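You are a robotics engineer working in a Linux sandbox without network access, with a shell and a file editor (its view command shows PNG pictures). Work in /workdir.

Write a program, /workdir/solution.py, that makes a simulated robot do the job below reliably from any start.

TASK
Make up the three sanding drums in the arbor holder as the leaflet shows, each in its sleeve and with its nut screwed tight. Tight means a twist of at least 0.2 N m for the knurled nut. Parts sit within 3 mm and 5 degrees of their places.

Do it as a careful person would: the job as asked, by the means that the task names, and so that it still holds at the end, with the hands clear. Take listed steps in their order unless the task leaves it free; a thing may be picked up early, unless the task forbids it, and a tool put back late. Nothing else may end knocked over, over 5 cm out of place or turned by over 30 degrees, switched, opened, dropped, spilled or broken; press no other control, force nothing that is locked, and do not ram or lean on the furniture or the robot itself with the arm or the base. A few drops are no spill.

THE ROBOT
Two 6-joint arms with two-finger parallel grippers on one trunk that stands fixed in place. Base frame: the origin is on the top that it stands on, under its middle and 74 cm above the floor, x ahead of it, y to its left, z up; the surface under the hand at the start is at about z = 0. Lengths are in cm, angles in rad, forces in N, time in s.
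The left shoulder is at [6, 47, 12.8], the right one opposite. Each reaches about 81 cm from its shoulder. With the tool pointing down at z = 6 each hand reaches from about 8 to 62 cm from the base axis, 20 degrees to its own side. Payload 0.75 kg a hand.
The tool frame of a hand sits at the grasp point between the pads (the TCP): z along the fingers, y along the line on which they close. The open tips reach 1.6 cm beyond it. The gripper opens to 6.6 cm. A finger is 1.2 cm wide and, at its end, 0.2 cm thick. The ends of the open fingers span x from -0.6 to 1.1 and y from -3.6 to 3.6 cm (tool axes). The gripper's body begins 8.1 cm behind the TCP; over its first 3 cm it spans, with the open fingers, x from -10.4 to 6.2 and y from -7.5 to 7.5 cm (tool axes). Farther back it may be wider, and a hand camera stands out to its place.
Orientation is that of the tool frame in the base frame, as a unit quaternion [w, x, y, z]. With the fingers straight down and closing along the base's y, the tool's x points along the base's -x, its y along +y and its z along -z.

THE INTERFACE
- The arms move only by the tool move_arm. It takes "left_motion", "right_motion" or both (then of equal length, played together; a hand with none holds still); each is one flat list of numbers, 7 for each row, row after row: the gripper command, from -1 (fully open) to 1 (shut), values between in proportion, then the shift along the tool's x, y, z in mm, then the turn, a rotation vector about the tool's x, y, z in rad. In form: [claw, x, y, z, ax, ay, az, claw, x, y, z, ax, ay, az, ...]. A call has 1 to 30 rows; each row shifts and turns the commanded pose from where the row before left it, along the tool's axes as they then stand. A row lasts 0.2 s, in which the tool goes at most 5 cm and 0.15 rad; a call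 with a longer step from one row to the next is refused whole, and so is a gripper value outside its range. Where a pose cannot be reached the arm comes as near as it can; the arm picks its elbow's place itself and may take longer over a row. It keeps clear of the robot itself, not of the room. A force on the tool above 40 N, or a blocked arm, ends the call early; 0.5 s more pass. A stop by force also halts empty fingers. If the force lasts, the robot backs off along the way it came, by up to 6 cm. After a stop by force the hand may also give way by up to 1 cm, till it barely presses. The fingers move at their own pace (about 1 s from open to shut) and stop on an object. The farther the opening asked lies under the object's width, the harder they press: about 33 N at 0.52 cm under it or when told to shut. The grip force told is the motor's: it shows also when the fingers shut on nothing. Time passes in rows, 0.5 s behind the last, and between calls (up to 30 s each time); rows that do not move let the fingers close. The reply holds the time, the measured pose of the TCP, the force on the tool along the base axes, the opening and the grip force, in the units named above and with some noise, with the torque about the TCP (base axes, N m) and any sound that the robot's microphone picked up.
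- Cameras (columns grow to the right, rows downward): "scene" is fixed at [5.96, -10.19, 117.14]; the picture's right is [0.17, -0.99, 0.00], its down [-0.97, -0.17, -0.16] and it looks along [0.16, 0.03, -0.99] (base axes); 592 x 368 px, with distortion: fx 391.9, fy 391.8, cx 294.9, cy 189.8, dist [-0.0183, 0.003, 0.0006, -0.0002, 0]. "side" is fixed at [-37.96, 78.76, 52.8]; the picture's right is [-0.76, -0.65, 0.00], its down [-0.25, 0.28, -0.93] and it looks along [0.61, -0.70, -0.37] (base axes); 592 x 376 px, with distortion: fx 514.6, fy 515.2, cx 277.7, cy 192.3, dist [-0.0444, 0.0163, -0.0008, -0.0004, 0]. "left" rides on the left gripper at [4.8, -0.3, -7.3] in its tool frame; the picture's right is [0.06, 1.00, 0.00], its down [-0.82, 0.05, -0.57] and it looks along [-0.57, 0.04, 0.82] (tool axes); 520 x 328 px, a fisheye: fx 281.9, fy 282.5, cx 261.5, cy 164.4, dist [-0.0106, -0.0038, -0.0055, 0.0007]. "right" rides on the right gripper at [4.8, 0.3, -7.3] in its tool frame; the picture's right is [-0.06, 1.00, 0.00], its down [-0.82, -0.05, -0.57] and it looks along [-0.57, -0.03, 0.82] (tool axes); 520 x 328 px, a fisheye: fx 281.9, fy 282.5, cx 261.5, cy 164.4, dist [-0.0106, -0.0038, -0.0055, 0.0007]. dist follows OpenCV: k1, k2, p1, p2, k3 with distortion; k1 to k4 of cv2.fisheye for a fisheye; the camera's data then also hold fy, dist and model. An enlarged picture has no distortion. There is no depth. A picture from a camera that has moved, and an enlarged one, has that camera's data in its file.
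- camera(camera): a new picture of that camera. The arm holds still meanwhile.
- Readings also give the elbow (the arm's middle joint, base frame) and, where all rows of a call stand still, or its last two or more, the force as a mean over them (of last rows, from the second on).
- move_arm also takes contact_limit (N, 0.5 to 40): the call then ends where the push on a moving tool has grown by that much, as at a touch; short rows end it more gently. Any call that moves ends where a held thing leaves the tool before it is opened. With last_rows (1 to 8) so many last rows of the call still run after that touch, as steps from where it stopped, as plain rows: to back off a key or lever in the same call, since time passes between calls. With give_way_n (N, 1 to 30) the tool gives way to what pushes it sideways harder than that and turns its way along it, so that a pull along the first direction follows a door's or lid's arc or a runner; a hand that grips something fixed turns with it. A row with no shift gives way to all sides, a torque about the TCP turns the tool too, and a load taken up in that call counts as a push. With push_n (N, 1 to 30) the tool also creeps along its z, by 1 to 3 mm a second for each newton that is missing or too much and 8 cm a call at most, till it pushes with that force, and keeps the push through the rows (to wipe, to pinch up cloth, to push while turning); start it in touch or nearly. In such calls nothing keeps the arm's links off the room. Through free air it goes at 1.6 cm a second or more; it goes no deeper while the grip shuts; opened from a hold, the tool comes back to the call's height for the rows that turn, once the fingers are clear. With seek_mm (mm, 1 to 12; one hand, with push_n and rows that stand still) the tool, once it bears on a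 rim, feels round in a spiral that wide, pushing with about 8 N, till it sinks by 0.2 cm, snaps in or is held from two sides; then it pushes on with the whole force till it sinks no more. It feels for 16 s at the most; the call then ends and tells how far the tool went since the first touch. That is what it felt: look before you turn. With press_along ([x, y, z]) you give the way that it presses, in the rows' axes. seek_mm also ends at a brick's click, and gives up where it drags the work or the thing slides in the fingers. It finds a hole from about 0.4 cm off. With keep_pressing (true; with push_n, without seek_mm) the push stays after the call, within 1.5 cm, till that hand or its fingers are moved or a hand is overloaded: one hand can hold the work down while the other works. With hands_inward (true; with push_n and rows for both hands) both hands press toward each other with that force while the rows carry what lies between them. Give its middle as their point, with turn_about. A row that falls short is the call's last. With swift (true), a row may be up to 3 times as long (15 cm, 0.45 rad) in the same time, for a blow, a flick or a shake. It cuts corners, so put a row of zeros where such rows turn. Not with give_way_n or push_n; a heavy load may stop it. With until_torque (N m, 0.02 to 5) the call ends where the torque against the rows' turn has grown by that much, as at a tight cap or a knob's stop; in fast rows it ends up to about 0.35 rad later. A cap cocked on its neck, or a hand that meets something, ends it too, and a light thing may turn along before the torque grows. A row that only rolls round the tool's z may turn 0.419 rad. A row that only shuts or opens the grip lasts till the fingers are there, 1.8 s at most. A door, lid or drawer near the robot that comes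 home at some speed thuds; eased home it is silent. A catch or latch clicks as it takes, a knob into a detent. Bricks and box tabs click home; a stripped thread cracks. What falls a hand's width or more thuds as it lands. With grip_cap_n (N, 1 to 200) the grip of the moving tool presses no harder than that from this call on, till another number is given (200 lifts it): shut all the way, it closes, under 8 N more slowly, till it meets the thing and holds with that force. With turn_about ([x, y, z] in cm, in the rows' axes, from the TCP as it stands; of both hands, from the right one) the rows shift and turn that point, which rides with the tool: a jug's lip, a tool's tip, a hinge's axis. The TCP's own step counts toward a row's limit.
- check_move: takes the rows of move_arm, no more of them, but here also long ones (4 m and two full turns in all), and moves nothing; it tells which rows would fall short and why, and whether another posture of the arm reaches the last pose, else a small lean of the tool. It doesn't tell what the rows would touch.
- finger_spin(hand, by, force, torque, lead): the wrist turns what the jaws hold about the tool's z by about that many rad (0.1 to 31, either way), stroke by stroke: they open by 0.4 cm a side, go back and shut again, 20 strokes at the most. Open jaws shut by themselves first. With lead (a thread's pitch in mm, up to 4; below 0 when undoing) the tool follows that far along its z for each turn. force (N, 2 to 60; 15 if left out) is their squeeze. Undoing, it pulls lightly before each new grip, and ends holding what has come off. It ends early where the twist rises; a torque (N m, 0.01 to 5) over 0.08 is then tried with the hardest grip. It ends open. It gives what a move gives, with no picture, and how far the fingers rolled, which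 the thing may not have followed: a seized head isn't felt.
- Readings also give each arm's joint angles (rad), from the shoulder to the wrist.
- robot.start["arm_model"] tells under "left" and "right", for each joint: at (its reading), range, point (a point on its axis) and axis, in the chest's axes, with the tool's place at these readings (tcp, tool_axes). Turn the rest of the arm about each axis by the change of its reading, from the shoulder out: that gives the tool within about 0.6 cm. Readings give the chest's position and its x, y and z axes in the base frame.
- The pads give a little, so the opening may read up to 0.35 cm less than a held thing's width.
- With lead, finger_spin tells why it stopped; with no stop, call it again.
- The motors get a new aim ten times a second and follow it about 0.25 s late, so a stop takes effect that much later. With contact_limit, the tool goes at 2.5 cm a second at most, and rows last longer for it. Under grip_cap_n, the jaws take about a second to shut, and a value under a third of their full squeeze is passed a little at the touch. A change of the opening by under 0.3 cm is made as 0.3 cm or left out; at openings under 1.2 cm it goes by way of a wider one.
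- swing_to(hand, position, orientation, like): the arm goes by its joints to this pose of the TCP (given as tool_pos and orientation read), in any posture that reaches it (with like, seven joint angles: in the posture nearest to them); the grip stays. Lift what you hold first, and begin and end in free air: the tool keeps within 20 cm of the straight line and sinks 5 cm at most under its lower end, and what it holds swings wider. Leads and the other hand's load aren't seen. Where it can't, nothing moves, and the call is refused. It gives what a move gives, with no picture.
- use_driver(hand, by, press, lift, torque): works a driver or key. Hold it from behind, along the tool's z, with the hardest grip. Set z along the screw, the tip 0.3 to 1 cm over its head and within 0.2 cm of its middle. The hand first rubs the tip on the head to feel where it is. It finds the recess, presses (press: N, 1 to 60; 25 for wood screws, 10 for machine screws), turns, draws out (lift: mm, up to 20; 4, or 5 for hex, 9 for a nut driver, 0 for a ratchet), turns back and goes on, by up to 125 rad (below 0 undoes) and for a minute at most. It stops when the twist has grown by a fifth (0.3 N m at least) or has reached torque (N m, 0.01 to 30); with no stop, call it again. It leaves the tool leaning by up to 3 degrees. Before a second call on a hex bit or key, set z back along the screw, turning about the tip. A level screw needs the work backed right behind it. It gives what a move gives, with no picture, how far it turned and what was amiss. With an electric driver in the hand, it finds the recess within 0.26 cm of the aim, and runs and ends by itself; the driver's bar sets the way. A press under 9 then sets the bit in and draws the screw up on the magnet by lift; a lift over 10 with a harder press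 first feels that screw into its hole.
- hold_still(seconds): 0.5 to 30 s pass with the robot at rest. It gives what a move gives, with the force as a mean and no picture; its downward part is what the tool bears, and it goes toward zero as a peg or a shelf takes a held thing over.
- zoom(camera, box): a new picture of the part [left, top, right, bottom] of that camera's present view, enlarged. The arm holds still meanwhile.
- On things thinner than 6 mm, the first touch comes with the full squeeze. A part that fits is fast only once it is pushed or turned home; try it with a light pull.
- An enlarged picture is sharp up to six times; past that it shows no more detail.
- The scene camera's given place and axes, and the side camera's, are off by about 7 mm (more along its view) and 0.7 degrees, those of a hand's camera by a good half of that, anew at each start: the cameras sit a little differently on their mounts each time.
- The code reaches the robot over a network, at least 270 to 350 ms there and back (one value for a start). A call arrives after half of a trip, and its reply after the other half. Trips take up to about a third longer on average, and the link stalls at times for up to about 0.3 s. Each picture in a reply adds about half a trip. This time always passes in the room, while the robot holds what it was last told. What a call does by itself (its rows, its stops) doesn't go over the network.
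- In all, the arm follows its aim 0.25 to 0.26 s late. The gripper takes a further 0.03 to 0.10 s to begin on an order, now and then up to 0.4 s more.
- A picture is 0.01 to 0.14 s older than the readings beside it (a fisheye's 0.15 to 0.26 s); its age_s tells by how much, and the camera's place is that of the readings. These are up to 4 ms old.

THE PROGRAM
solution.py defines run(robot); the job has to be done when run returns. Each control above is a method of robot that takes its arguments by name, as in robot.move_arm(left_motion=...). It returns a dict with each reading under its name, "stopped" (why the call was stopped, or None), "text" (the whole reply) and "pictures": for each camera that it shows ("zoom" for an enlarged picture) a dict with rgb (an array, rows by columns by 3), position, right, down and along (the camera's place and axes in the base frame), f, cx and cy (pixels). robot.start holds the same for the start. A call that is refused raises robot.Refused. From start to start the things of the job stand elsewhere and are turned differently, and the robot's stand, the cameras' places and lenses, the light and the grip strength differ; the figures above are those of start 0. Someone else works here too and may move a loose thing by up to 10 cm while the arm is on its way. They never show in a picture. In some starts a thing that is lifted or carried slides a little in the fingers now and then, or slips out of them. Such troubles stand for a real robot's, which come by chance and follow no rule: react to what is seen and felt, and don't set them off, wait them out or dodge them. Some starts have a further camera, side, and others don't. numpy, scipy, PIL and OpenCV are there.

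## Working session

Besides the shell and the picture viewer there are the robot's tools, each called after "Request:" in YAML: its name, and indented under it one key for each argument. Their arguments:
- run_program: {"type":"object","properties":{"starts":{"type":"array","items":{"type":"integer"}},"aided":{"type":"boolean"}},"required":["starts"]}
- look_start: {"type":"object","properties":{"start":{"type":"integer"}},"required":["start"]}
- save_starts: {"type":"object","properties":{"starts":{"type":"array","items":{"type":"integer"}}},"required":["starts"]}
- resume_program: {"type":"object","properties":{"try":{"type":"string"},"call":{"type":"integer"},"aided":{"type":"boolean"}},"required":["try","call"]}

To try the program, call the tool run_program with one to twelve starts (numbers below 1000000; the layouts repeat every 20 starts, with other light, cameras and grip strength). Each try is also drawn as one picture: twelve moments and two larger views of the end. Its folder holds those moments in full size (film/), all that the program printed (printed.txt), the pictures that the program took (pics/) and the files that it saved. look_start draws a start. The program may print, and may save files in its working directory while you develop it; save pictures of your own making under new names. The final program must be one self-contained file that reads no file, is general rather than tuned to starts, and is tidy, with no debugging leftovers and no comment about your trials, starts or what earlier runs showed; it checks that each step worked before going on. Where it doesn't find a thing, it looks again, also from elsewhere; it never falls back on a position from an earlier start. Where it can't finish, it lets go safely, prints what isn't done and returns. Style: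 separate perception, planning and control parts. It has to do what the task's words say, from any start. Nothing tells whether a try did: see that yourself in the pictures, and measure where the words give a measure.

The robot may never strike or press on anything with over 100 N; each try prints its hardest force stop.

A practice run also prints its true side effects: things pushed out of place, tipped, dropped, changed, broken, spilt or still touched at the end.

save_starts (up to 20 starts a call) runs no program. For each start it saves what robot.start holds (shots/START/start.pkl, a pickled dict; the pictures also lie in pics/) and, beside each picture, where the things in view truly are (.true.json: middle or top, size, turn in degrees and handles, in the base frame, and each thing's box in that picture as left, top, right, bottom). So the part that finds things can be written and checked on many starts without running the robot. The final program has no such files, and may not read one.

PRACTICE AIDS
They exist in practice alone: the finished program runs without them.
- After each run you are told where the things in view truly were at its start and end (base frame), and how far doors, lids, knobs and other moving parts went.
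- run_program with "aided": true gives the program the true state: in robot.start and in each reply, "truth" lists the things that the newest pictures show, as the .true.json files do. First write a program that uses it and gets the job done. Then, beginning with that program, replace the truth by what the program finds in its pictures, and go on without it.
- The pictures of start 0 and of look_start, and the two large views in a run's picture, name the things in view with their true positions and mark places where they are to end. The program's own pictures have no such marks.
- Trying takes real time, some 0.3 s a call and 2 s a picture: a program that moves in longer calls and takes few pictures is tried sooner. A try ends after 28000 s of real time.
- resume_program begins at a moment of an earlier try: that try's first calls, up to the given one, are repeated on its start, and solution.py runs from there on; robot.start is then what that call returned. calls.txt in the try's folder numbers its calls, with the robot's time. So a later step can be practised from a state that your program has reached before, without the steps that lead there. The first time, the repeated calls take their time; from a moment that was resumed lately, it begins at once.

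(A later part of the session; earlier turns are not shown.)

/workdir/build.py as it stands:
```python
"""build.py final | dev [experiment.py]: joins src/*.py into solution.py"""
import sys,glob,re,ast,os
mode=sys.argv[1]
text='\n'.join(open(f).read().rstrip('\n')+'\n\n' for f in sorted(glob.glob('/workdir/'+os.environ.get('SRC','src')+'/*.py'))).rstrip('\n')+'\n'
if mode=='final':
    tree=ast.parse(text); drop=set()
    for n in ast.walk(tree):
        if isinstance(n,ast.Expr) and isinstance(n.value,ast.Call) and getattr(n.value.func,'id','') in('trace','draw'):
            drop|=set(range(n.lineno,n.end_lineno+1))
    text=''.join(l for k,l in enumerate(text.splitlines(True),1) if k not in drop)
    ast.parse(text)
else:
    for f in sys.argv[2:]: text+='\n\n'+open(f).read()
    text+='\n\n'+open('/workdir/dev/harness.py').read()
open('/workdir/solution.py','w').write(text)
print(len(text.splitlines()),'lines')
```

```bash
cd /workdir && cat src/h_job.py
```

```text
# ======================================================================================
# Control: looking for things
# ======================================================================================

class Lookout:
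    """Takes the pictures that show what stands on the table."""

    def __init__(self, robot, bench, hands):
        self.robot, self.bench, self.hands = robot, bench, hands
        self.correction, self.first_tiles = 0.0, []

    def overhead(self, box=None):
        """A picture of the scene camera, whole or enlarged."""
        if box is None:
            picture = Picture(self.robot.camera(camera='scene')['pictures']['scene'])
        else:
            picture = Picture(self.robot.zoom(camera='scene', box=box)['pictures']['zoom'])
        picture.pose = picture.given.raised(self.correction)
        return picture

    def tiles(self):
        return [self.overhead(box) for box in tile_boxes(self.overhead())]

    def measure(self, scene, block, guess, height_doubt):
        """The pose of a block that was roughly found, or None if it isn't there."""
        if guess is None:
            return None
        picture = self.overhead(scene.box_round(guess.outer(block_points(block.low, block.high)), 15))
        fit = locate_block(picture, block, guess, height_doubt)
        trace('block', fit.pose, fit.found, fit.expected)
        draw('block', picture, [(block, fit.pose)])
        return fit.pose if fit.support > 0.4 else None

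    def survey(self):
        """Finds the holder, which also tells the height of the table, then all else."""
        scene = self.overhead()
        holder = self.measure(scene, HOLDER, find_furniture(scene)[0], 2.0)
        if holder is None:
            raise Trouble('the holder does not show')
        self.correction -= holder.p[2]
        scene.pose = scene.given.raised(self.correction)
        _, rack, leaflet = find_furniture(scene)
        rack = self.measure(scene, RACK, rack, 0.01)
        if rack is None or leaflet is None:
            raise Trouble('the rack or the leaflet does not show')
        self.bench.furnish(holder.raised(-holder.p[2]), rack, leaflet)
        self.first_tiles = self.tiles()
        note_standing([sighting for tile in self.first_tiles for sighting in standing_sightings(tile, self.bench)],
                      self.bench)

    def visit(self, target, count):
        """Takes the nearer hand that can to so many views of a place, and yields it at each."""
        for hand in sorted(self.hands, key=lambda hand: np.linalg.norm(hand.linkage.shoulder - target)):
            postures = hand.planner.lookouts(target, count)
            for posture in postures:
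                make_way(self.hands, hand)
                hand.set_fingers(FULL_GAP)
                hand.travel_by_joints(posture)
                yield hand
            if postures:
                return

    def inspect(self, target):
        """The (certainty, part, pose) of missing parts that seem to be at a place, in a berth or anyhow."""
        pictures, top = [], max(4.0, *self.bench.levels(target))
        for hand in self.visit(target, 3):
            sightings = berthed_sightings(hand.look_round(target, 7, 8), self.bench)
            if sightings:
                return sightings
            pictures.append(hand.look_round(target, 6, top))
        return loose_sightings(pictures, target, self.bench)

    def sweep(self):
        """Looks all over the table for missing parts that stand upright; then again, also from aside."""
        for count in (1, 2):
            for target in all_places(self.bench):
                for hand in self.visit(target, count):
                    picture = hand.look_round(target, 8, 4)
                    note_standing(standing_sightings(picture, self.bench), self.bench)
                    draw('sweep', picture, [(p.shape, p.pose) for p in self.bench.parts if p.pose])
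                    if not self.bench.missing():
                        return
        raise Impasse(f'the {self.bench.missing()[0]} is nowhere to be seen')

    def search(self):
        """Finds a missing part with the hands' cameras, at the likely places first."""
        make_way(self.hands, None)
        best = (0.0, None, None)
        for target in likely_places(self.bench, changed_spots(self.first_tiles, self.tiles(), self.bench)):
            best = max([best, *self.inspect(target)], key=lambda sighting: sighting[0])
            trace('inspected', target, *best)
            if best[0] > 0.6:
                break
        if best[0] > 0.48:
            self.bench.note(*best[1:])
        else:
            self.sweep()


def make_way(hands, worker):
    """Parks all hands but the one that is to work."""
    for hand in hands:
        if hand is not worker:
            hand.park()


# ======================================================================================
# Control: taking and fitting a part
# ======================================================================================

WRIST_REACH = 2.6


class Carry:
    """Takes one part with one hand and puts it in a berth."""

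    AIM_OFFSETS = [UP * 0] * 2 + [rot_z(0.4 * math.pi * k) @ (0.22, 0, 0) for k in range(5)]

    def __init__(self, hand, part, grip):
        self.hand, self.planner, self.bench = hand, hand.planner, hand.bench
        self.part, self.grip = part, grip
        self.origin, self.origin_yaw = None, None
        self.turn_scores = np.zeros(len(SHANK_TURNS))

    def sight(self, reach):
        """Finds the part anew with the hand's camera; a fallen one, if the leaning hand has it in view."""
        part = self.part
        picture = self.hand.look_at(part, reach + 0.5)
        if part.fallen:
            picture.screens += self.bench.blocks()
            if share_in_sight(picture, part.shape, part.pose) < 0.45:
                return
            fit = locate_fallen(picture, part.shape, part.pose, reach)
        else:
            fit = locate_standing(picture, part.shape, part.pose, reach, 0.3)
        trace('sight', part, fit.pose, 'moved', fit.pose.p - part.pose.p, fit.found, fit.expected)
        draw('sight', picture, [(part.shape, fit.pose)])
        if fit.support < (0.3 if part.fallen else 0.5):
            part.lose(part.pose.outer(part.shape.middle))
            raise Trouble(f'the {part} is not where it was')
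        self.bench.note(part, fit.pose)
        if part.fitted:
            raise Trouble(f'the {part} has slid home by itself')

    def pick(self):
        hand, part, grip = self.hand, self.part, self.grip
        yaw = self.planner.pickups(part, grip, part.pose)[0][1]
        rise = grip.headroom(part.shape, part.pose) + 2.5

        def grasp():
            return grip.tool(part.pose, yaw)

        for lookout in self.planner.lookouts(part.pose.outer(part.shape.middle), 1) if part.fallen else ():
            hand.set_fingers(FULL_GAP)
            hand.travel_by_joints(lookout)
            self.sight(1.5)
        hand.travel(grasp().raised(max(rise + 1, 6.5 - grip.height)))
        hand.set_fingers(grip.opening(part))
        self.sight(2.0)
        hand.settle(grasp().raised(rise), grip.pad, 0.15, 0.5)
        self.sight(0.6)
        hand.glide(grasp().raised(0.3))
        hand.settle(grasp(), grip.pad, 0.1, 0.15)
        hand.shut(GRIP_FORCES[part.kind])
        trace('gap', hand.gap, 'width', grasp_width(part))
        if not self.holding():
            part.lose(part.pose.p)
            raise Trouble(f'the fingers missed the {part}')
        self.origin, self.origin_yaw = Berth(part.pose, self.bench.depth_of(part)), yaw
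        stance = hand.pose.inverse() @ part.pose
        hand.load, hand.hold = part, Pose(stance.p * (1, 0, 1), rot_y(math.atan2(stance.R[0, 2], stance.R[2, 2])))
        hand.rise(max(3.0, self.origin.depth + 2.0))
        self.check_hold()

    def holding(self):
        return abs(self.hand.gap - grasp_width(self.part) + 0.1) < 0.45

    def check_hold(self):
        """Measures how the part sits in the fingers, and how an arbor's hexagon is turned."""
        hand, part, views = self.hand, self.part, []
        if not self.holding():
            raise Trouble(f'the {part} has left the fingers')
        shape = Squashed(part.shape, (hand.gap + 0.075) / grasp_width(part)) if part.kind == 'drum' else part.shape
        for width, margin in ((1.0, 1.1), (3.0, 2.8)):
            picture = hand.look_at(part, margin, hand.pose @ hand.hold)
            fit = locate_held(picture, shape, picture.tool @ hand.hold, hand.hold.inner(FINGERTIPS)[2], width)
            views.append((certainty(picture, shape, fit, 0.4), picture, fit.pose))
            trace('hold', part, (picture.tool @ hand.hold).step_to(fit.pose) * [10, 10, 10, 57, 57, 57], fit.found, fit.expected, views[-1][0], 'gap', hand.gap)
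            draw('hold', picture, [(shape, fit.pose)])
            if views[-1][0] > (0.78 if part.kind == 'arbor' else 0.66):
                break
        sureness, picture, pose = max(views, key=lambda view: view[0])
        if sureness < 0.45:
            raise Trouble(f'the {part} is not in the fingers as it should be')
        hand.hold = picture.tool.inverse() @ pose
        if part.kind == 'arbor' and pose.p[2] > HOLDER_TOP:
            self.turn_scores = 0.5 * self.turn_scores + shank_scores(picture, pose)
            trace('   turn', math.degrees(SHANK_TURNS[self.turn_scores.argmax()]), self.turn_scores.max(), np.median(self.turn_scores))

    def tool_for(self, berth, yaw):
        """The tool's pose that puts the part in a berth, at a yaw or, for a hexagonal hole, near it."""
        if self.part.kind == 'arbor' and berth.size:
            yaw += wrap(berth.pose.yaw - yaw - SHANK_TURNS[self.turn_scores.argmax()], math.pi / 3)
        return turned_to(berth.pose, yaw) @ self.hand.hold.inverse()

    def lower(self, goal, depth, unloaded):
        """Lowers the part until it is seated, bears on something or has gone far against a drag.

        Until it has entered its berth it is steered; from then on, the berth guides it.
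        """
        hand, tip = self.hand, self.hand.hold.p
        heights, dragged = [], 0.0
        for _ in range(60):
            miss = hand.miss(goal, tip)
            height, push = miss[2], hand.force[2] - unloaded
            trace('   lower', miss * 10 - (0, 0, depth * 10), 'F', hand.force)
            dragged += heights[-1] - height if heights and push > 4 else 0.0
            heights.append(height)
            stuck = len(heights) > 3 and heights[-4] - height < 0.08
            astray = np.linalg.norm(miss[:2]) > 0.45
            if push > (3.2 if stuck or astray or height < 0.1 else 8.0) or dragged > 0.8 or height < -0.25:
                return
            here = goal.raised(height)
            guided = height < depth - 0.4
            step = 0.8 if guided and height > 1.0 and push < 4 else 0.25
            way = hand.joints(here.raised(-step)) - hand.joints(here)
            if not guided and push < 4:
                way += 0.6 * (hand.joints(here) - hand.q)
            hand.nudge(way)

    def line_up(self, berth, yaw):
        """Brings the part to just over its berth."""
        hand = self.hand
        hand.travel(self.tool_for(berth, yaw).raised(berth.depth + 2.0))
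        self.check_hold()
        if berth.size:
            hand.sight_holder()
        goal = self.tool_for(berth, yaw)
        hand.settle(goal.raised(berth.depth + 1.6), hand.hold.p, 0.15, 0.4)
        hand.glide(goal.raised(berth.depth + 0.7))

    def push_home(self, berth, yaw):
        """Lowers the part into its berth, also if it slides in the fingers; gives the height that is left."""
        hand = self.hand
        unloaded = hand.force[2]
        for _ in range(4):
            with suppress(Trouble):
                self.lower(self.tool_for(berth, yaw), berth.depth, unloaded)
            self.check_hold()
            left = berth.height_of(hand.pose @ hand.hold)
            trace('left', left)
            if not SEAT_PLAY < left < berth.depth - 0.3:
                break
        return left

    def put(self, berth, yaw):
        """Gets the part into its berth; a sleeve, at least so far that it slides on by its weight."""
        enough = berth.depth - 1.6 if self.part.kind == 'sleeve' and berth.size else SEAT_PLAY
        for offset in self.AIM_OFFSETS:
            aim = replace(berth, pose=berth.pose.shifted(offset))
            self.line_up(aim, yaw)
            left = self.push_home(aim, yaw)
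            if left < enough:
                return
            trace('MISSED', left)
            draw('missed', self.hand.look_at(self.part, 2.5, self.hand.pose @ self.hand.hold), [])
            self.hand.rise(berth.depth + 2.5 - left)
        raise Trouble(f'the {self.part} does not go in')

    def release(self):
        hand, part = self.hand, self.part
        hand.relax()
        self.bench.note(part, hand.pose @ hand.hold)
        hand.load = hand.hold = None
        hand.set_fingers(self.grip.opening(part))
        hand.rise(self.grip.headroom(part.shape, part.pose) + 3.5)

    def check_seat(self, berth):
        part = self.part
        picture = self.hand.look(np.r_[berth.pose.outer(part.shape.surface), part.pose.outer(part.shape.surface)],
                                 1.0, [part])
        fit = locate_in_berth(picture, part.shape, berth)
        trace('seated', part, berth.pose.step_to(fit.pose) * [10, 10, 10, 57, 57, 57], fit.found, fit.expected)
        draw('seated', picture, [(part.shape, fit.pose)])
        part.lose(berth.pose.p)
        if certainty(picture, part.shape, fit, 0.4) > 0.55 and shows_its_colour(picture, part, fit.pose):
            self.bench.note(part, fit.pose)
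        if not part.fitted:
            raise Trouble(f'the {part} is not on its seat')

    def deliver(self, berth, yaw):
        hand, part = self.hand, self.part
        turning = part.fallen
        self.put(berth, yaw)
        if part.kind == 'nut' and berth.size:
            hand.shut()
            hand.roll(WRIST_REACH - hand.aim[5])
        self.release()
        if berth.size:
            return self.check_seat(berth)
        part.mishaps = []
        if turning:
            part.lose(berth.pose.p)
        else:
            part.pose = berth.pose
            self.sight(0.8)

    def give_back(self):
        """Takes the part back to where it stood, however it now sits in the fingers."""
        hand, origin = self.hand, self.origin
        self.part.pose = hand.pose @ hand.hold
        hand.relax()
        hand.rise(self.bench.depth_of(self.part) + 2.0)
        goal = self.tool_for(origin, self.origin_yaw)
        hand.travel(goal.raised(origin.depth + 3.0))
        hand.glide(goal.raised(origin.depth + 2.0))
        self.lower(goal, origin.depth, hand.force[2])

    def abandon(self):
        """After a mishap, sets down a part that is still held: where it stood, or else on the spot."""
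        hand, part = self.hand, self.part
        part.mishaps.append((hand.side, self.grip))
        if hand.load is None:
            return
        draw('trouble', hand.glance(), [])
        if self.holding():
            try:
                self.give_back()
            except Trouble:
                with suppress(Trouble):
                    self.lower(hand.pose.raised(-(hand.pose @ hand.hold).p[2]), 0.0, hand.force[2])
        part.lose((hand.pose @ hand.hold).p, self.origin.pose.outer(part.shape.middle))


class Screwing:
    """Runs a nut down its thread by strokes of the wrist, and tightens it."""

    OPENING = 4.4
    SNUG, SEATED, ENOUGH, AMPLE = 0.11, 0.14, 0.21, 0.3    # twists, N m
    WRENCHINGS = ((0.6, 0.0, 0.2), (1.0, 0.15, 0.12))       # sideways push (cm), its bearing, step of the turn

    def __init__(self, hand, nut, yaw):
        self.hand, self.nut, self.yaw = hand, nut, yaw
        self.seat, self.pad = hand.bench.seat('nut', nut.size), SCREWING_GRIP.pad
        self.idle_twists, self.heights, self.resisted = [], [], False

    def grasp(self, yaw):
        return SCREWING_GRIP.tool(Pose(self.nut.pose.p + UP * 0.08), yaw)

    def measure(self):
        """Finds the nut anew; gives its height over its seat."""
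        hand, nut = self.hand, self.nut
        picture = hand.look_at(nut, 1.0)
        fit = locate_standing(picture, NUT, turned_to(nut.pose, 0), 0.25, 0.3, 0.02)
        trace('   nut', self.seat.inner(fit.pose.p) * 10, fit.pose.tilt, fit.support, 'tool', self.seat.inner(hand.pose.p) * 10, 'idle', hand.twist)
        draw('spun', picture, [(NUT, fit.pose)])
        if fit.support < 0.4 or not shows_its_colour(picture, nut, fit.pose):
            nut.lose(nut.pose.p)
            raise Trouble('a nut does not show on its arbor')
        nut.pose = fit.pose
        return self.seat.inner(nut.pose.p)[2]

    def wind_back(self):
        """Turns the open hand back, and feels the friction of the wrist itself."""
        hand = self.hand
        hand.roll(-WRIST_REACH - 0.15 - hand.aim[5])
        hand.roll(0.15)
        self.idle_twists.append(hand.twist)

    def come_down(self):
        hand = self.hand
        hand.travel(self.grasp(self.yaw).raised(3.5))
        hand.set_fingers(self.OPENING)
        self.wind_back()
        self.measure()
        hand.settle(self.grasp(hand.pose.yaw).raised(2.0), self.pad, 0.17, 0.4)

    def take_hold(self):
        hand = self.hand
        hand.settle(self.grasp(hand.pose.yaw), self.pad, 0.17, 0.17)
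        self.heights.append(self.measure())
        hand.shut()
        if abs(hand.gap - 2 * NUT.radius + 0.1) > 0.35:
            raise Trouble(f'the fingers missed the {self.nut}')

    def let_go(self):
        """Opens the fingers and turns back; a hand that has slid aside goes up first."""
        hand = self.hand
        slid = self.sliding()
        hand.set_fingers(self.OPENING)
        hand.relax()
        if slid or self.sliding():
            hand.rise(3.5)
            self.come_down()
        else:
            self.wind_back()

    def sliding(self):
        return self.hand.adrift or abs(self.hand.pose.inner(self.nut.pose.p)[0] - self.pad[0]) > 0.55

    def turn(self, angle):
        """Turns the nut; gives the twist about its axis."""
        hand = self.hand
        hand.roll(angle)
        lever = (hand.pose.p - self.nut.pose.p) / 100
        twist = hand.twist - np.median(self.idle_twists) + np.cross(lever, hand.force)[2]
        trace('   roll', hand.q[5], 'twist', twist, 'F', hand.force, 'gap', hand.gap, hand.pose.inner(self.nut.pose.p))
        return 0.0 if hand.stopped else twist

    def stroke(self):
        """One turn of the wrist, fast while the nut sinks and is well above its seat; True if it resists."""
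        hand, twists = self.hand, [0.0, 0.0]
        hand.lean(-0.15 * UP)
        sinking = not self.resisted and (len(self.heights) < 3 or self.heights[-1] < self.heights[-2] - 0.04)
        free_end = hand.aim[5] + sinking * (self.heights[-1] - 0.22) / THREAD_LEAD * 2 * math.pi
        while hand.aim[5] < WRIST_REACH - 0.1 and not self.sliding():
            step = 0.15 if twists[-1] > self.SNUG else np.clip(free_end - hand.aim[5], 0.3, 1.9)
            twists.append(self.turn(min(step, WRIST_REACH - hand.aim[5])))
            if min(twists[-2:]) > self.SNUG:
                self.resisted = True
                return True
        return False

    def wrench(self, push, bearing, step):
        """Turns the seated nut hard; gives the twist that was reached.

        A sideways push keeps the arbor's hexagon from riding round in its hole.
        """
        hand, twists = self.hand, [0.0, 0.0]
        hand.lean(hand.pose.R @ rot_z(bearing) @ (0, push, 0) - 0.15 * UP)
        for _ in range(round(1.2 / step)):
            if min(twists[-2:]) < 0.33 and not self.sliding():
                twists.append(self.turn(step))
        return max(twists)

    def run(self):
        """Screws until the twist was ample twice, or enough in two of many tries, for a weak grip slips."""
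        self.come_down()
        seated, twists = False, []
        for count in range(30):
            self.take_hold()
            if seated:
                twist = self.wrench(*self.WRENCHINGS[count % 2])
                seated = max([twist, *twists]) > self.ENOUGH or twist > self.SEATED
                twists = sorted([*twists, twist]) if seated else twists
            else:
                seated = self.stroke()
            if len(twists) >= 12 or (len(twists) >= 3 and twists[-2] > self.AMPLE - 0.006 * len(twists)):
                break
            self.let_go()
        self.hand.set_fingers(self.OPENING)
        self.hand.relax()
        self.hand.rise(4.5)
        trace('SCREWED', np.array(twists), np.array(self.heights[-3:]))
        if len(twists) < 2 or twists[-2] < self.ENOUGH or np.median(self.heights[-3:]) > 0.3:
            raise Trouble(f'the {self.nut} does not screw home')
        self.nut.tight = True


# ======================================================================================
# Control: the job
# ======================================================================================

class Job:
    """Works through the leaflet's steps, and picks up again after a mishap."""

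    PATIENCE, MOST_STEPS = 14, 70

    def __init__(self, robot):
        self.bench = Bench()
        self.hands = {side: Hand(robot, side, self.bench) for side in SIDES}
        self.planners = {side: hand.planner for side, hand in self.hands.items()}
        self.lookout = Lookout(robot, self.bench, list(self.hands.values()))
        self.ready = False

    def prepare(self):
        if not self.bench.furniture:
            for hand in self.hands.values():
                hand.fold()
            self.lookout.survey()
        for side in SIDES:
            self.worker(side).calibrate()
        feet = [hand.calibration.foot(hand.calibration.values).p for hand in self.hands.values()]
        self.bench.mast, self.ready = Pose(np.mean(feet, axis=0) * (1, 1, 0)), True

    def slack_nuts(self):
        """The fitted nuts that are not yet tight, those that gave the least trouble first."""
        return sorted((part for part in self.bench.parts if part.kind == 'nut' and part.fitted and not part.tight),
                      key=lambda nut: len(nut.mishaps))

    def undone(self):
        return ([f'the {size} {kind} is not fitted' for kind in KINDS for size in self.bench.lacking(kind)]
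                + [f'the {nut} is not tight' for nut in self.slack_nuts()])

    def worker(self, side):
        make_way(self.hands.values(), self.hands[side])
        return self.hands[side]

    def carry_out(self, errand):
        trace('=====', errand.part, errand.berth.size or errand.berth.pose, errand.side, errand.grip.pitch, errand.cost)
        carry = Carry(self.worker(errand.side), errand.part, errand.grip)
        try:
            carry.pick()
            carry.deliver(errand.berth, errand.yaw)
        except Trouble:
            carry.abandon()
            raise

    def tighten(self, nut):
        ways = [(cost + 0.6 * nut.mishaps.count(side), side, yaw) for side, planner in self.planners.items()
                for cost, yaw in planner.placings(nut, SCREWING_GRIP, self.bench.berth('nut', nut.size))]
        if not ways:
            raise Impasse(f'the {nut} is out of reach')
        _, side, yaw = min(ways)
        trace('===== tighten', nut, side)
        nut.mishaps.append(side)
        Screwing(self.worker(side), nut, yaw).run()

    def step(self):
        """Does what is due next."""
        bench, slack = self.bench, self.slack_nuts()
        lacking = [kind for kind in KINDS if bench.lacking(kind)]
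        if not self.ready:
            self.prepare()
        elif bench.missing():
            self.lookout.search()
        elif slack and not (lacking and slack[0].mishaps):
            self.tighten(slack[0])
        else:
            self.carry_out(choose_errand(self.planners, bench, lacking[0]))

    def withdraw(self):
        for hand in self.hands.values():
            with suppress(Trouble):
                hand.withdraw()

    def work(self):
        troubles = 0
        for _ in range(self.MOST_STEPS):
            if not self.undone():
                return
            try:
                self.step()
            except Trouble as trouble:
                trace('TROUBLE', trouble)
                troubles += 1
                self.withdraw()
                if troubles > self.PATIENCE:
                    raise Impasse(trouble) from trouble

    def finish(self):
        """Takes both hands clear of the work."""
        for hand in self.hands.values():
            with suppress(Trouble):
                hand.park()


def run(robot):
    job = Job(robot)
    try:
        job.work()
    except Impasse as impasse:
        print(f'Stopped: {impasse}.')
    job.finish()
    print('Not done: ' + ', '.join(job.undone()) if job.undone() else 'The three sanding drums are made up.')
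```

```bash
cd /workdir && python3 build.py final && python3 dev/lint.py | grep -v "unused local" | head -20; cat src/a_base.py src/d_arm.py
```

```text
2360 lines
stored, never read: set()
unknown attrs: {'T', 'move_arm', 'swing_to', 'argmax', 'append', 'Refused', 'zoom', 'items', 'max', 'copy'}
long lines: []
"""Makes up three sanding drums in the arbor holder: arbors, drums, sleeves, nuts.

Lengths are in cm and angles in rad.  The world frame is the base frame as the scene camera
sees it; each arm is calibrated against the holder, which is screwed to the table.
"""
import itertools
import math
from collections import Counter
from contextlib import suppress
from dataclasses import dataclass, field, replace

import cv2
import numpy as np
from scipy.optimize import least_squares
from scipy.spatial import ConvexHull
from scipy.spatial.transform import Rotation

# ======================================================================================
# Geometry
# ======================================================================================

UP = np.array([0.0, 0.0, 1.0])
SIDES = ('left', 'right')


def rot_x(angle):
    c, s = math.cos(angle), math.sin(angle)
    return np.array([[1, 0, 0], [0, c, -s], [0, s, c]])


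def rot_y(angle):
    c, s = math.cos(angle), math.sin(angle)
    return np.array([[c, 0, s], [0, 1, 0], [-s, 0, c]])


def rot_z(angle):
    c, s = math.cos(angle), math.sin(angle)
    return np.array([[c, -s, 0], [s, c, 0], [0, 0, 1]])


def from_rotvec(vector):
    return cv2.Rodrigues(np.array(vector, float))[0]


def to_rotvec(matrix):
    return Rotation.from_matrix(matrix).as_rotvec()


def unit(vectors):
    return vectors / (np.linalg.norm(vectors, axis=-1, keepdims=True) + 1e-12)


def wrap(angle, period=2 * math.pi):
    return (angle + period / 2) % period - period / 2


def span(half_width, step):
    """Evenly spaced values from -half_width to half_width, zero among them."""
    count = int(round(half_width / step))
    return np.arange(-count, count + 1) * step


class Pose:
    """A rigid transform: position p and axes R."""

    def __init__(self, p=(0, 0, 0), R=None):
        self.p = np.array(p, float)
        self.R = np.eye(3) if R is None else R

    def __matmul__(self, other):
        return Pose(self.p + self.R @ other.p, self.R @ other.R)

    def inverse(self):
        return Pose(-self.p @ self.R, self.R.T)

    def outer(self, points):
        """Points of this frame, given in the parent frame."""
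        return np.asarray(points, float) @ self.R.T + self.p

    def inner(self, points):
        """Points of the parent frame, given in this frame."""
        return (np.asarray(points, float) - self.p) @ self.R

    def shifted(self, shift):
        return Pose(self.p + shift, self.R)

    def raised(self, height):
        return self.shifted(UP * height)

    def nudged(self, step):
        """Moved by a shift and a rotation vector, both along its own axes."""
        return self @ Pose(step[:3], from_rotvec(step[3:]))

    def step_to(self, other):
        """The nudge that leads to another pose."""
        return np.r_[self.inner(other.p), to_rotvec(self.R.T @ other.R)]

    def towards(self, other, share):
        return self.nudged(self.step_to(other) * share)

    @property
    def yaw(self):
        return math.atan2(-self.R[0, 1], self.R[1, 1])

    @property
    def tilt(self):
        return math.acos(min(1.0, max(-1.0, self.R[2, 2])))


class Trouble(Exception):
    """A step did not work out."""


class Impasse(Exception):
    """The job can't go on."""


def flat_pose(x, y, z=0.0, yaw=0.0):
    return Pose((x, y, z), rot_z(yaw))


def turned_to(pose, yaw):
    """The same place and axis, turned about that axis till its y lies as that of a level frame at this yaw."""
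    axis = pose.R[:, 2]
    x = unit(np.cross(rot_z(yaw)[:, 1], axis))
    return Pose(pose.p, np.array([x, np.cross(axis, x), axis]).T)


def hand_down(yaw, pitch=0.0):
    """Tool axes with the fingers down; a pitch leans the fingers away from the camera's side."""
    return rot_z(yaw) @ np.diag([-1.0, 1.0, -1.0]) @ rot_y(-pitch)


# ======================================================================================
# Perception: where an arm and its camera truly are
# ======================================================================================

class Linkage:
    """The kinematics of one arm as its motors read it, with six joint angles."""

    MOVING = [0, 1, 3, 4, 5, 6]
    FLANGE = np.array([[0.0, 0, 1], [0, 1, 0], [-1, 0, 0]])

    def __init__(self, start, side):
        model = start['arm_model'][side]
        points, axes = np.array(model['point']), np.array(model['axis'])
        at = np.array(model['at'])[self.MOVING]
        mirror = np.sign(axes[0, 2])
        self.signs = np.array([mirror, 1, 1, mirror, 1, mirror])
        self.limits = np.sort(np.array(model['range'])[self.MOVING] * self.signs[:, None], axis=1)
        self.shoulder = points[1] + np.array(start['chest position'])
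        self.upper_arm = (points[3] - points[1]) @ (rot_z(at[0] * mirror) @ rot_y(at[1]))
        self.forearm = np.linalg.norm(points[5] - points[3])
        self.hand = np.linalg.norm(np.array(model['tcp']) - points[5])
        self.upper_length = np.linalg.norm(self.upper_arm)
        self.crank = math.atan2(self.upper_arm[0], self.upper_arm[2])

    def elbow(self, q):
        return self.shoulder + rot_z(q[0]) @ rot_y(q[1]) @ self.upper_arm

    def tool(self, q):
        forearm = rot_z(q[0]) @ rot_y(q[1] + q[2] - math.pi / 2)
        axes = forearm @ rot_x(q[3]) @ rot_y(q[4]) @ rot_x(q[5]) @ self.FLANGE
        return Pose(self.elbow(q) + forearm[:, 0] * self.forearm + axes[:, 2] * self.hand, axes)

    def joints(self, tool):
        """The elbow-up joint angles of a tool pose, or None out of reach."""
        wrist = tool.p - tool.R[:, 2] * self.hand - self.shoulder
        out, far, upper = math.hypot(wrist[0], wrist[1]), np.linalg.norm(wrist), self.upper_length
        if not 5 < far < upper + self.forearm:
            return None
        lean = (math.atan2(out, wrist[2])
                - math.acos((upper ** 2 + far ** 2 - self.forearm ** 2) / (2 * upper * far)))
        waist, lift = math.atan2(wrist[1], wrist[0]), lean - self.crank
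        bend = math.atan2(out - upper * math.sin(lean), wrist[2] - upper * math.cos(lean)) - lift
        m = (rot_z(waist) @ rot_y(lift + bend - math.pi / 2)).T @ tool.R @ self.FLANGE.T
        return np.array([waist, lift, bend, math.atan2(m[1, 0], -m[2, 0]),
                         math.acos(min(1.0, max(-1.0, m[0, 0]))), math.atan2(m[0, 1], m[0, 2])])

    def jacobian(self, q, point=(0, 0, 0)):
        """How a point that rides with the tool moves with each joint."""
        here = self.tool(q).outer(point)
        return np.array([self.tool(q + k * 1e-5).outer(point) - here for k in np.eye(6)]).T * 1e5

    def read(self, angles, position):
        """Joint angles from a reading, sharpened by the more finely read tool position."""
        q = np.array(angles)[self.MOVING] * self.signs
        slope = self.jacobian(q)
        return q + slope.T @ np.linalg.solve(slope @ slope.T + 150 * np.eye(3),
                                             np.array(position) - self.tool(q).p)


class Calibration:
    """The true poses of a tool and its camera, from the joint readings.

    The unknowns are the pose of the arm's foot, the joints' zero errors, the sag of the links
    and the seat of the camera.  They are fitted to all views of the holder so far.
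    """

    FOOT, ZEROS, SEAT, SAG = slice(0, 6), slice(6, 12), slice(12, 18), slice(18, 21)
    SPREAD = np.r_[2.0, 2.0, 0.5, 0.005, 0.005, 0.03, 0.001, 0.02, 0.02, 0.06, 0.06, 0.06,
                   0.5, 0.5, 0.5, 0.008, 0.008, 0.008, 0.01, 0.01, 0.01]
    SCATTER = np.diag(np.r_[[0.012] * 3, [0.0005] * 3] ** 2)

    def __init__(self, linkage, mount):
        self.linkage, self.mount = linkage, mount
        self.values = np.zeros(len(self.SPREAD))
        self.covariance = np.diag(self.SPREAD ** 2)
        self.views = []

    def joint_errors(self, q, values):
        upper, fore = math.sin(q[1] + self.linkage.crank), math.sin(q[1] + q[2])
        hand = math.sin(q[1] + q[2] + q[4])
        sag = values[self.SAG]
        return values[self.ZEROS] + [0, sag[0] * (upper - 0.5), sag[1] * (fore - 1), 0, sag[2] * hand, 0]

    def foot(self, values):
        shoulder = Pose(self.linkage.shoulder)
        return shoulder.nudged(values[self.FOOT]) @ shoulder.inverse()

    def tool(self, q, values=None):
        values = self.values if values is None else values
        return self.foot(values) @ self.linkage.tool(q + self.joint_errors(q, values))

    def seat(self, values=None):
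        """The camera's pose in the tool frame."""
        return self.mount.nudged((self.values if values is None else values)[self.SEAT])

    def camera(self, q, values=None):
        return self.tool(q, values) @ self.seat(values)

    def joints(self, tool):
        """The readings at which the tool truly has this pose, or None out of reach."""
        true = self.linkage.joints(self.foot(self.values).inverse() @ tool)
        if true is None:
            return None
        return true - self.joint_errors(true - self.values[self.ZEROS], self.values)

    def joints_of(self, picture):
        return self.linkage.joints(picture.given @ self.mount.inverse())

    def spread_of(self, q, thing):
        """The covariance of where a thing that stands at a known pose seems to be."""
        seen = self.camera(q).inverse() @ thing
        slope = np.array([thing.step_to(self.camera(q, self.values + k * 1e-5) @ seen)
                          for k in np.eye(len(self.values))]).T * 1e5
        return slope @ self.covariance @ slope.T

    def add_view(self, q, holder, fit):
        """Takes in a fit of the holder, made with the camera's pose as known so far."""
        information = fit.information + 0.01 * np.eye(6)
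        seen = self.camera(q).inverse() @ fit.pose
        lever = self.lever(seen)
        covariance = np.linalg.inv(information) + lever @ self.SCATTER @ lever.T
        variances, directions = np.linalg.eigh(covariance)
        whiten = (directions / np.sqrt(np.maximum(variances, 1e-9))).T
        self.views.append((q, seen, holder, whiten, np.linalg.solve(information, fit.gradient)))
        self.refit()

    @staticmethod
    def lever(seen):
        """How a nudge of the camera shows as a nudge of a thing that it sees."""
        return np.array([seen.step_to(Pose().nudged(k * 1e-5) @ seen) for k in np.eye(6)]).T * 1e5

    def misses(self, values):
        each = [whiten @ (seen.step_to(self.camera(q, values).inverse() @ holder) + offset)
                for q, seen, holder, whiten, offset in self.views]
        return np.concatenate([*each, values / self.SPREAD])

    def refit(self):
        result = least_squares(self.misses, self.values, x_scale=self.SPREAD, loss='soft_l1',
                               f_scale=3.0, max_nfev=5)
        self.values = result.x
        self.covariance = np.linalg.inv(result.jac.T @ result.jac + np.diag(0.1 / self.SPREAD ** 2))
```

```bash
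cd /workdir && cat src/g_hand.py
```

```text
# ======================================================================================
# Control: one arm
# ======================================================================================

def droop(q):
    """How far the command lies from joints that stand at rest under the arm's weight."""
    return np.array([0, -0.017 - 0.017 * q[1], -0.006, 0, -0.004, 0])


def friction(q):
    """How much farther the command must lead each joint to keep it moving."""
    return np.array([0.005, 0.0098 + 0.008 * q[1], 0.009, 0.003, 0.003, 0.006])


def command_for(q, way=0.0):
    """The command that brings the joints to q when they come this way."""
    return q + droop(q) + friction(q) * np.tanh(way / 0.01)


class Hand:
    """Drives one arm.  'q' holds its joints as read, 'aim' as commanded."""

    def __init__(self, robot, side, bench):
        self.robot, self.side, self.bench = robot, side, bench
        self.linkage = Linkage(robot.start, side)
        self.lens = Picture(robot.start['pictures'][side])
        self.note(robot.start)
        mount = self.linkage.tool(self.q).inverse() @ self.lens.given
        self.calibration = Calibration(self.linkage, mount)
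        self.planner = Planner(self.calibration, bench)
        self.aim, self.adrift, self.claw = command_for(self.q), True, -1.0
        self.home = self.planner.folded(0.55 * np.sign(self.linkage.shoulder[1]))
        self.load, self.hold = None, None

    def note(self, reply):
        self.angles = reply[f'{self.side}_joint angles']
        self.q = self.linkage.read(self.angles, reply[f'{self.side}_tool_pos'])
        self.force = np.array(reply[f'{self.side}_contact_force'])
        self.twist = reply[f'{self.side}_wrist_torque'][2]
        self.gap = reply[f'{self.side}_finger_gap']
        self.stopped = bool(reply['stopped']) or 'out of reach' in reply['text']

    @property
    def pose(self):
        return self.calibration.tool(self.q)

    def rows_to(self, start, end, pace):
        """Rows along the straight way between two sets of joint angles."""
        count = 1
        while True:
            poses = [self.linkage.tool(start + (end - start) * k / count) for k in range(count + 1)]
            steps = np.array([a.step_to(b) for a, b in zip(poses, poses[1:])])
            excess = max(np.linalg.norm(steps[:, :3], axis=1).max() / pace,
                         np.linalg.norm(steps[:, 3:], axis=1).max() / 0.13)
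            if excess <= 1:
                return [[self.claw, *(step[:3] * 10), *step[3:]] for step in steps]
            count = max(count + 1, int(count * excess))

    def send(self, rows, **options):
        """Plays rows; False if they were stopped or fell short."""
        for first in range(0, len(rows), 30):
            motion = {f'{self.side}_motion': np.ravel(rows[first:first + 30]).tolist()}
            self.note(self.robot.move_arm(**motion, **options))
            if self.stopped:
                self.aim, self.adrift = command_for(self.q), True
                return False
        return True

    def drive(self, aims, pace=3.5, **options):
        """Commands the joints through the aims, at a pace in cm per row."""
        rows = []
        for aim in aims:
            rows += self.rows_to(self.aim, aim, pace)
            self.aim = aim
        return self.send(rows, **options)

    def anchor(self):
        """Makes sure, in free air, that the robot's commanded pose is the one kept here."""
        tool = self.linkage.tool(self.aim)
        quaternion = np.roll(Rotation.from_matrix(tool.R).as_quat(), 1)
        try:
            self.note(self.robot.swing_to(hand=self.side, position=tool.p.tolist(),
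                                          orientation=quaternion.tolist(), like=list(self.angles)))
            self.adrift = self.stopped
        except self.robot.Refused:
            self.adrift = True

    def fold(self):
        """Draws the hand in from where it starts and swings it out of the way."""
        self.drive([command_for(self.planner.folded(self.q[0])), command_for(self.home)])
        self.anchor()

    def travel_by_joints(self, goal, without=()):
        load = self.load and self.hold.outer(self.load.shape.surface)
        waypoints = self.planner.way(self.q, goal, self.gap, [self.load, *without], load)
        if waypoints is None:
            raise Trouble(f'no clear way for the {self.side} arm')
        if self.adrift:
            self.anchor()
        aims = [command_for(b, 0.7 * (b - a)) for a, b in zip([self.q, *waypoints], waypoints)]
        if not self.drive(aims, 2.5 if self.load else 4.0):
            raise Trouble(f'the {self.side} arm was stopped on its way')

    def travel(self, tool, without=()):
        self.travel_by_joints(self.joints(tool), without)

    def park(self):
        if np.abs(self.q - self.home).max() > 0.1:
            self.travel_by_joints(self.home)
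            self.anchor()

    def joints(self, tool):
        q = self.calibration.joints(tool)
        if q is None:
            raise Trouble(f'a pose is beyond the {self.side} arm')
        return q

    def slack(self, way, share=1.0):
        """The command's lead over the joints at rest, with the friction taken up for a move this way."""
        slack, sign = self.aim - command_for(self.q), np.sign(way)
        lacking = np.maximum(0.0, share * friction(self.q) - sign * slack)
        return slack + sign * lacking * np.clip(np.abs(way) / 0.002 - 0.5, 0, 1)

    def glide(self, end, pace=1.0):
        """Moves straight to a pose, with all joints breaking loose together."""
        start = self.pose
        count = int(np.linalg.norm(end.p - start.p) / 1.5) + 1
        path = [self.q] + [self.joints(start.towards(end, (k + 1) / count)) for k in range(count)]
        slack = self.slack(path[1] - path[0])
        if not self.drive([command_for(q) + slack for q in path], pace):
            raise Trouble(f'the {self.side} arm was stopped')

    def rise(self, height):
        """Goes straight up by this height, or as far as the arm reaches."""
        for step in np.arange(height, 0, -0.5):
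            if self.calibration.joints(self.pose.raised(step + 1.0)) is not None:
                return self.glide(self.pose.raised(step))

    def withdraw(self):
        """Lets go and comes up out of the work."""
        if np.abs(self.q - self.home).max() > 0.1:
            self.relax()
            if self.claw == 1:
                self.set_fingers(self.gap + 1.8)
            self.load = self.hold = None
            self.rise(13.5 - self.pose.p[2])
            self.anchor()

    def nudge(self, way, pace=0.5):
        """Moves the joints by a little."""
        if not self.drive([command_for(self.q + way) + self.slack(way, 0.7)], pace):
            raise Trouble(f'the {self.side} arm was stopped')

    def lean(self, shift):
        """Presses on what the hand holds, by aiming so far beyond where it is."""
        self.nudge(self.joints(self.pose.shifted(shift)) - self.q)

    def roll(self, angle):
        """Turns the last joint alone."""
        count = int(abs(angle) / 0.4) + 1
        self.aim = self.aim + np.eye(6)[5] * angle
        self.send([[self.claw, 0, 0, 0, 0, 0, angle / count]] * count)

    def relax(self):
        """Takes back the command to where the arm stands."""
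        self.drive([command_for(self.q)], 0.5)

    def miss(self, tool, tip):
        """How far a point of the tool is from where a pose would put it."""
        return self.pose.outer(tip) - tool.outer(tip)

    def settle(self, tool, tip, across, along=0.2, rounds=10):
        """Corrects the command until the tip is within these distances, across and along the vertical."""
        for _ in range(rounds):
            miss = self.miss(tool, tip)
            if np.linalg.norm(miss[:2]) < across and abs(miss[2]) < along:
                break
            error = self.joints(tool) - self.q
            self.nudge(error - np.clip(0.3 * error, -0.003, 0.003), 1.0)
        trace('  settle', _, self.miss(tool, tip) * 10)
        if np.linalg.norm(self.miss(tool, tip)) > along + 0.5:
            raise Trouble(f'the {self.side} hand does not get to its place')

    def set_fingers(self, gap):
        self.claw = 1 - 2 * min(gap, FULL_GAP) / FULL_GAP
        self.send([[self.claw, 0, 0, 0, 0, 0, 0]])

    def shut(self, force=200):
        self.claw = 1.0
        self.send([[self.claw, 0, 0, 0, 0, 0, 0]] * 3, grip_cap_n=force)

    def develop(self, shot, without):
        """A picture of the hand's camera, with its true pose and what blocks its view."""
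        picture = Picture(shot)
        picture.joints = self.calibration.joints_of(picture)
        picture.tool = self.calibration.tool(picture.joints)
        picture.pose = self.calibration.camera(picture.joints)
        picture.screens = [(Hull(finger_points(self.gap, side, FINGER[:4])), picture.tool) for side in (-1, 1)]
        for part in self.bench.parts:
            pose = picture.tool @ self.hold if part is self.load else part.pose
            if pose and part not in without and np.linalg.norm(pose.p - picture.pose.p) < 40:
                picture.screens.append((part.shape, pose))
        return picture

    def glance(self, without=()):
        return self.develop(self.robot.camera(camera=self.side)['pictures'][self.side], without)

    def look(self, points, margin, without=()):
        """An enlarged picture of some points and a margin (cm) round them."""
        self.lens.pose = self.calibration.camera(self.q)
        box = self.lens.box_round(points, margin * self.lens.scale_at(points).max())
        return self.develop(self.robot.zoom(camera=self.side, box=box)['pictures']['zoom'], without)

    def look_at(self, part, margin, pose=None):
        return self.look((pose or part.pose).outer(part.shape.surface), margin, [part])

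    def look_round(self, place, reach, height):
        """An enlarged picture of the table within reach of a place, and up to a height over it."""
        return self.look(place + block_points((-reach, -reach, -place[2]), (reach, reach, height), 8), 1.0)

    def sight_holder(self):
        """Improves the calibration by one more view of the holder."""
        picture, holder = self.glance(), self.bench.holder
        spread = self.calibration.spread_of(picture.joints, holder) + np.diag([0.03] * 3 + [0.002] * 3) ** 2
        doubt = math.sqrt(np.trace(spread[:3, :3]) + 100 * np.trace(spread[3:, 3:]))
        reaches = [r for r in (3, 2, 1.2, 0.7, 0.4, 0.2) if r < 3 * doubt] + [0.15, 0.05, 0.05]
        fit = fit_shape([picture], HOLDER, holder, spread, reaches)
        trace('  holder', doubt, holder.step_to(fit.pose) * [10, 10, 10, 57, 57, 57], fit.found, fit.expected)
        draw('holder', picture, [(HOLDER, fit.pose)])
        if fit.found > 40 and fit.support > 0.5:
            self.calibration.add_view(picture.joints, holder, fit)

    def calibrate(self):
        """Views the holder from the postures about which least is known."""
        views = self.planner.calibration_views()

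        def doubt(q):
            spread = self.calibration.spread_of(q, self.bench.holder)
            return np.linalg.slogdet(spread + np.diag([0.02] * 3 + [0.001] * 3) ** 2)[1]

        while views and len(self.calibration.views) < 10:
            order = [doubt(q) for q in views] if self.calibration.views else [0]
            view = views.pop(int(np.argmax(order)))
            if self.planner.way(self.q, view, self.gap):
                self.travel_by_joints(view)
                self.sight_holder()
        trace('calibration', self.side, self.calibration.values[:3], np.degrees(self.calibration.values[3:12]), self.calibration.values[12:15], 'sd', np.sqrt(np.diag(self.calibration.covariance))[12:15] * 10)
        if len(self.calibration.views) < 6:
            raise Trouble(f'the {self.side} camera does not make out the holder')
```

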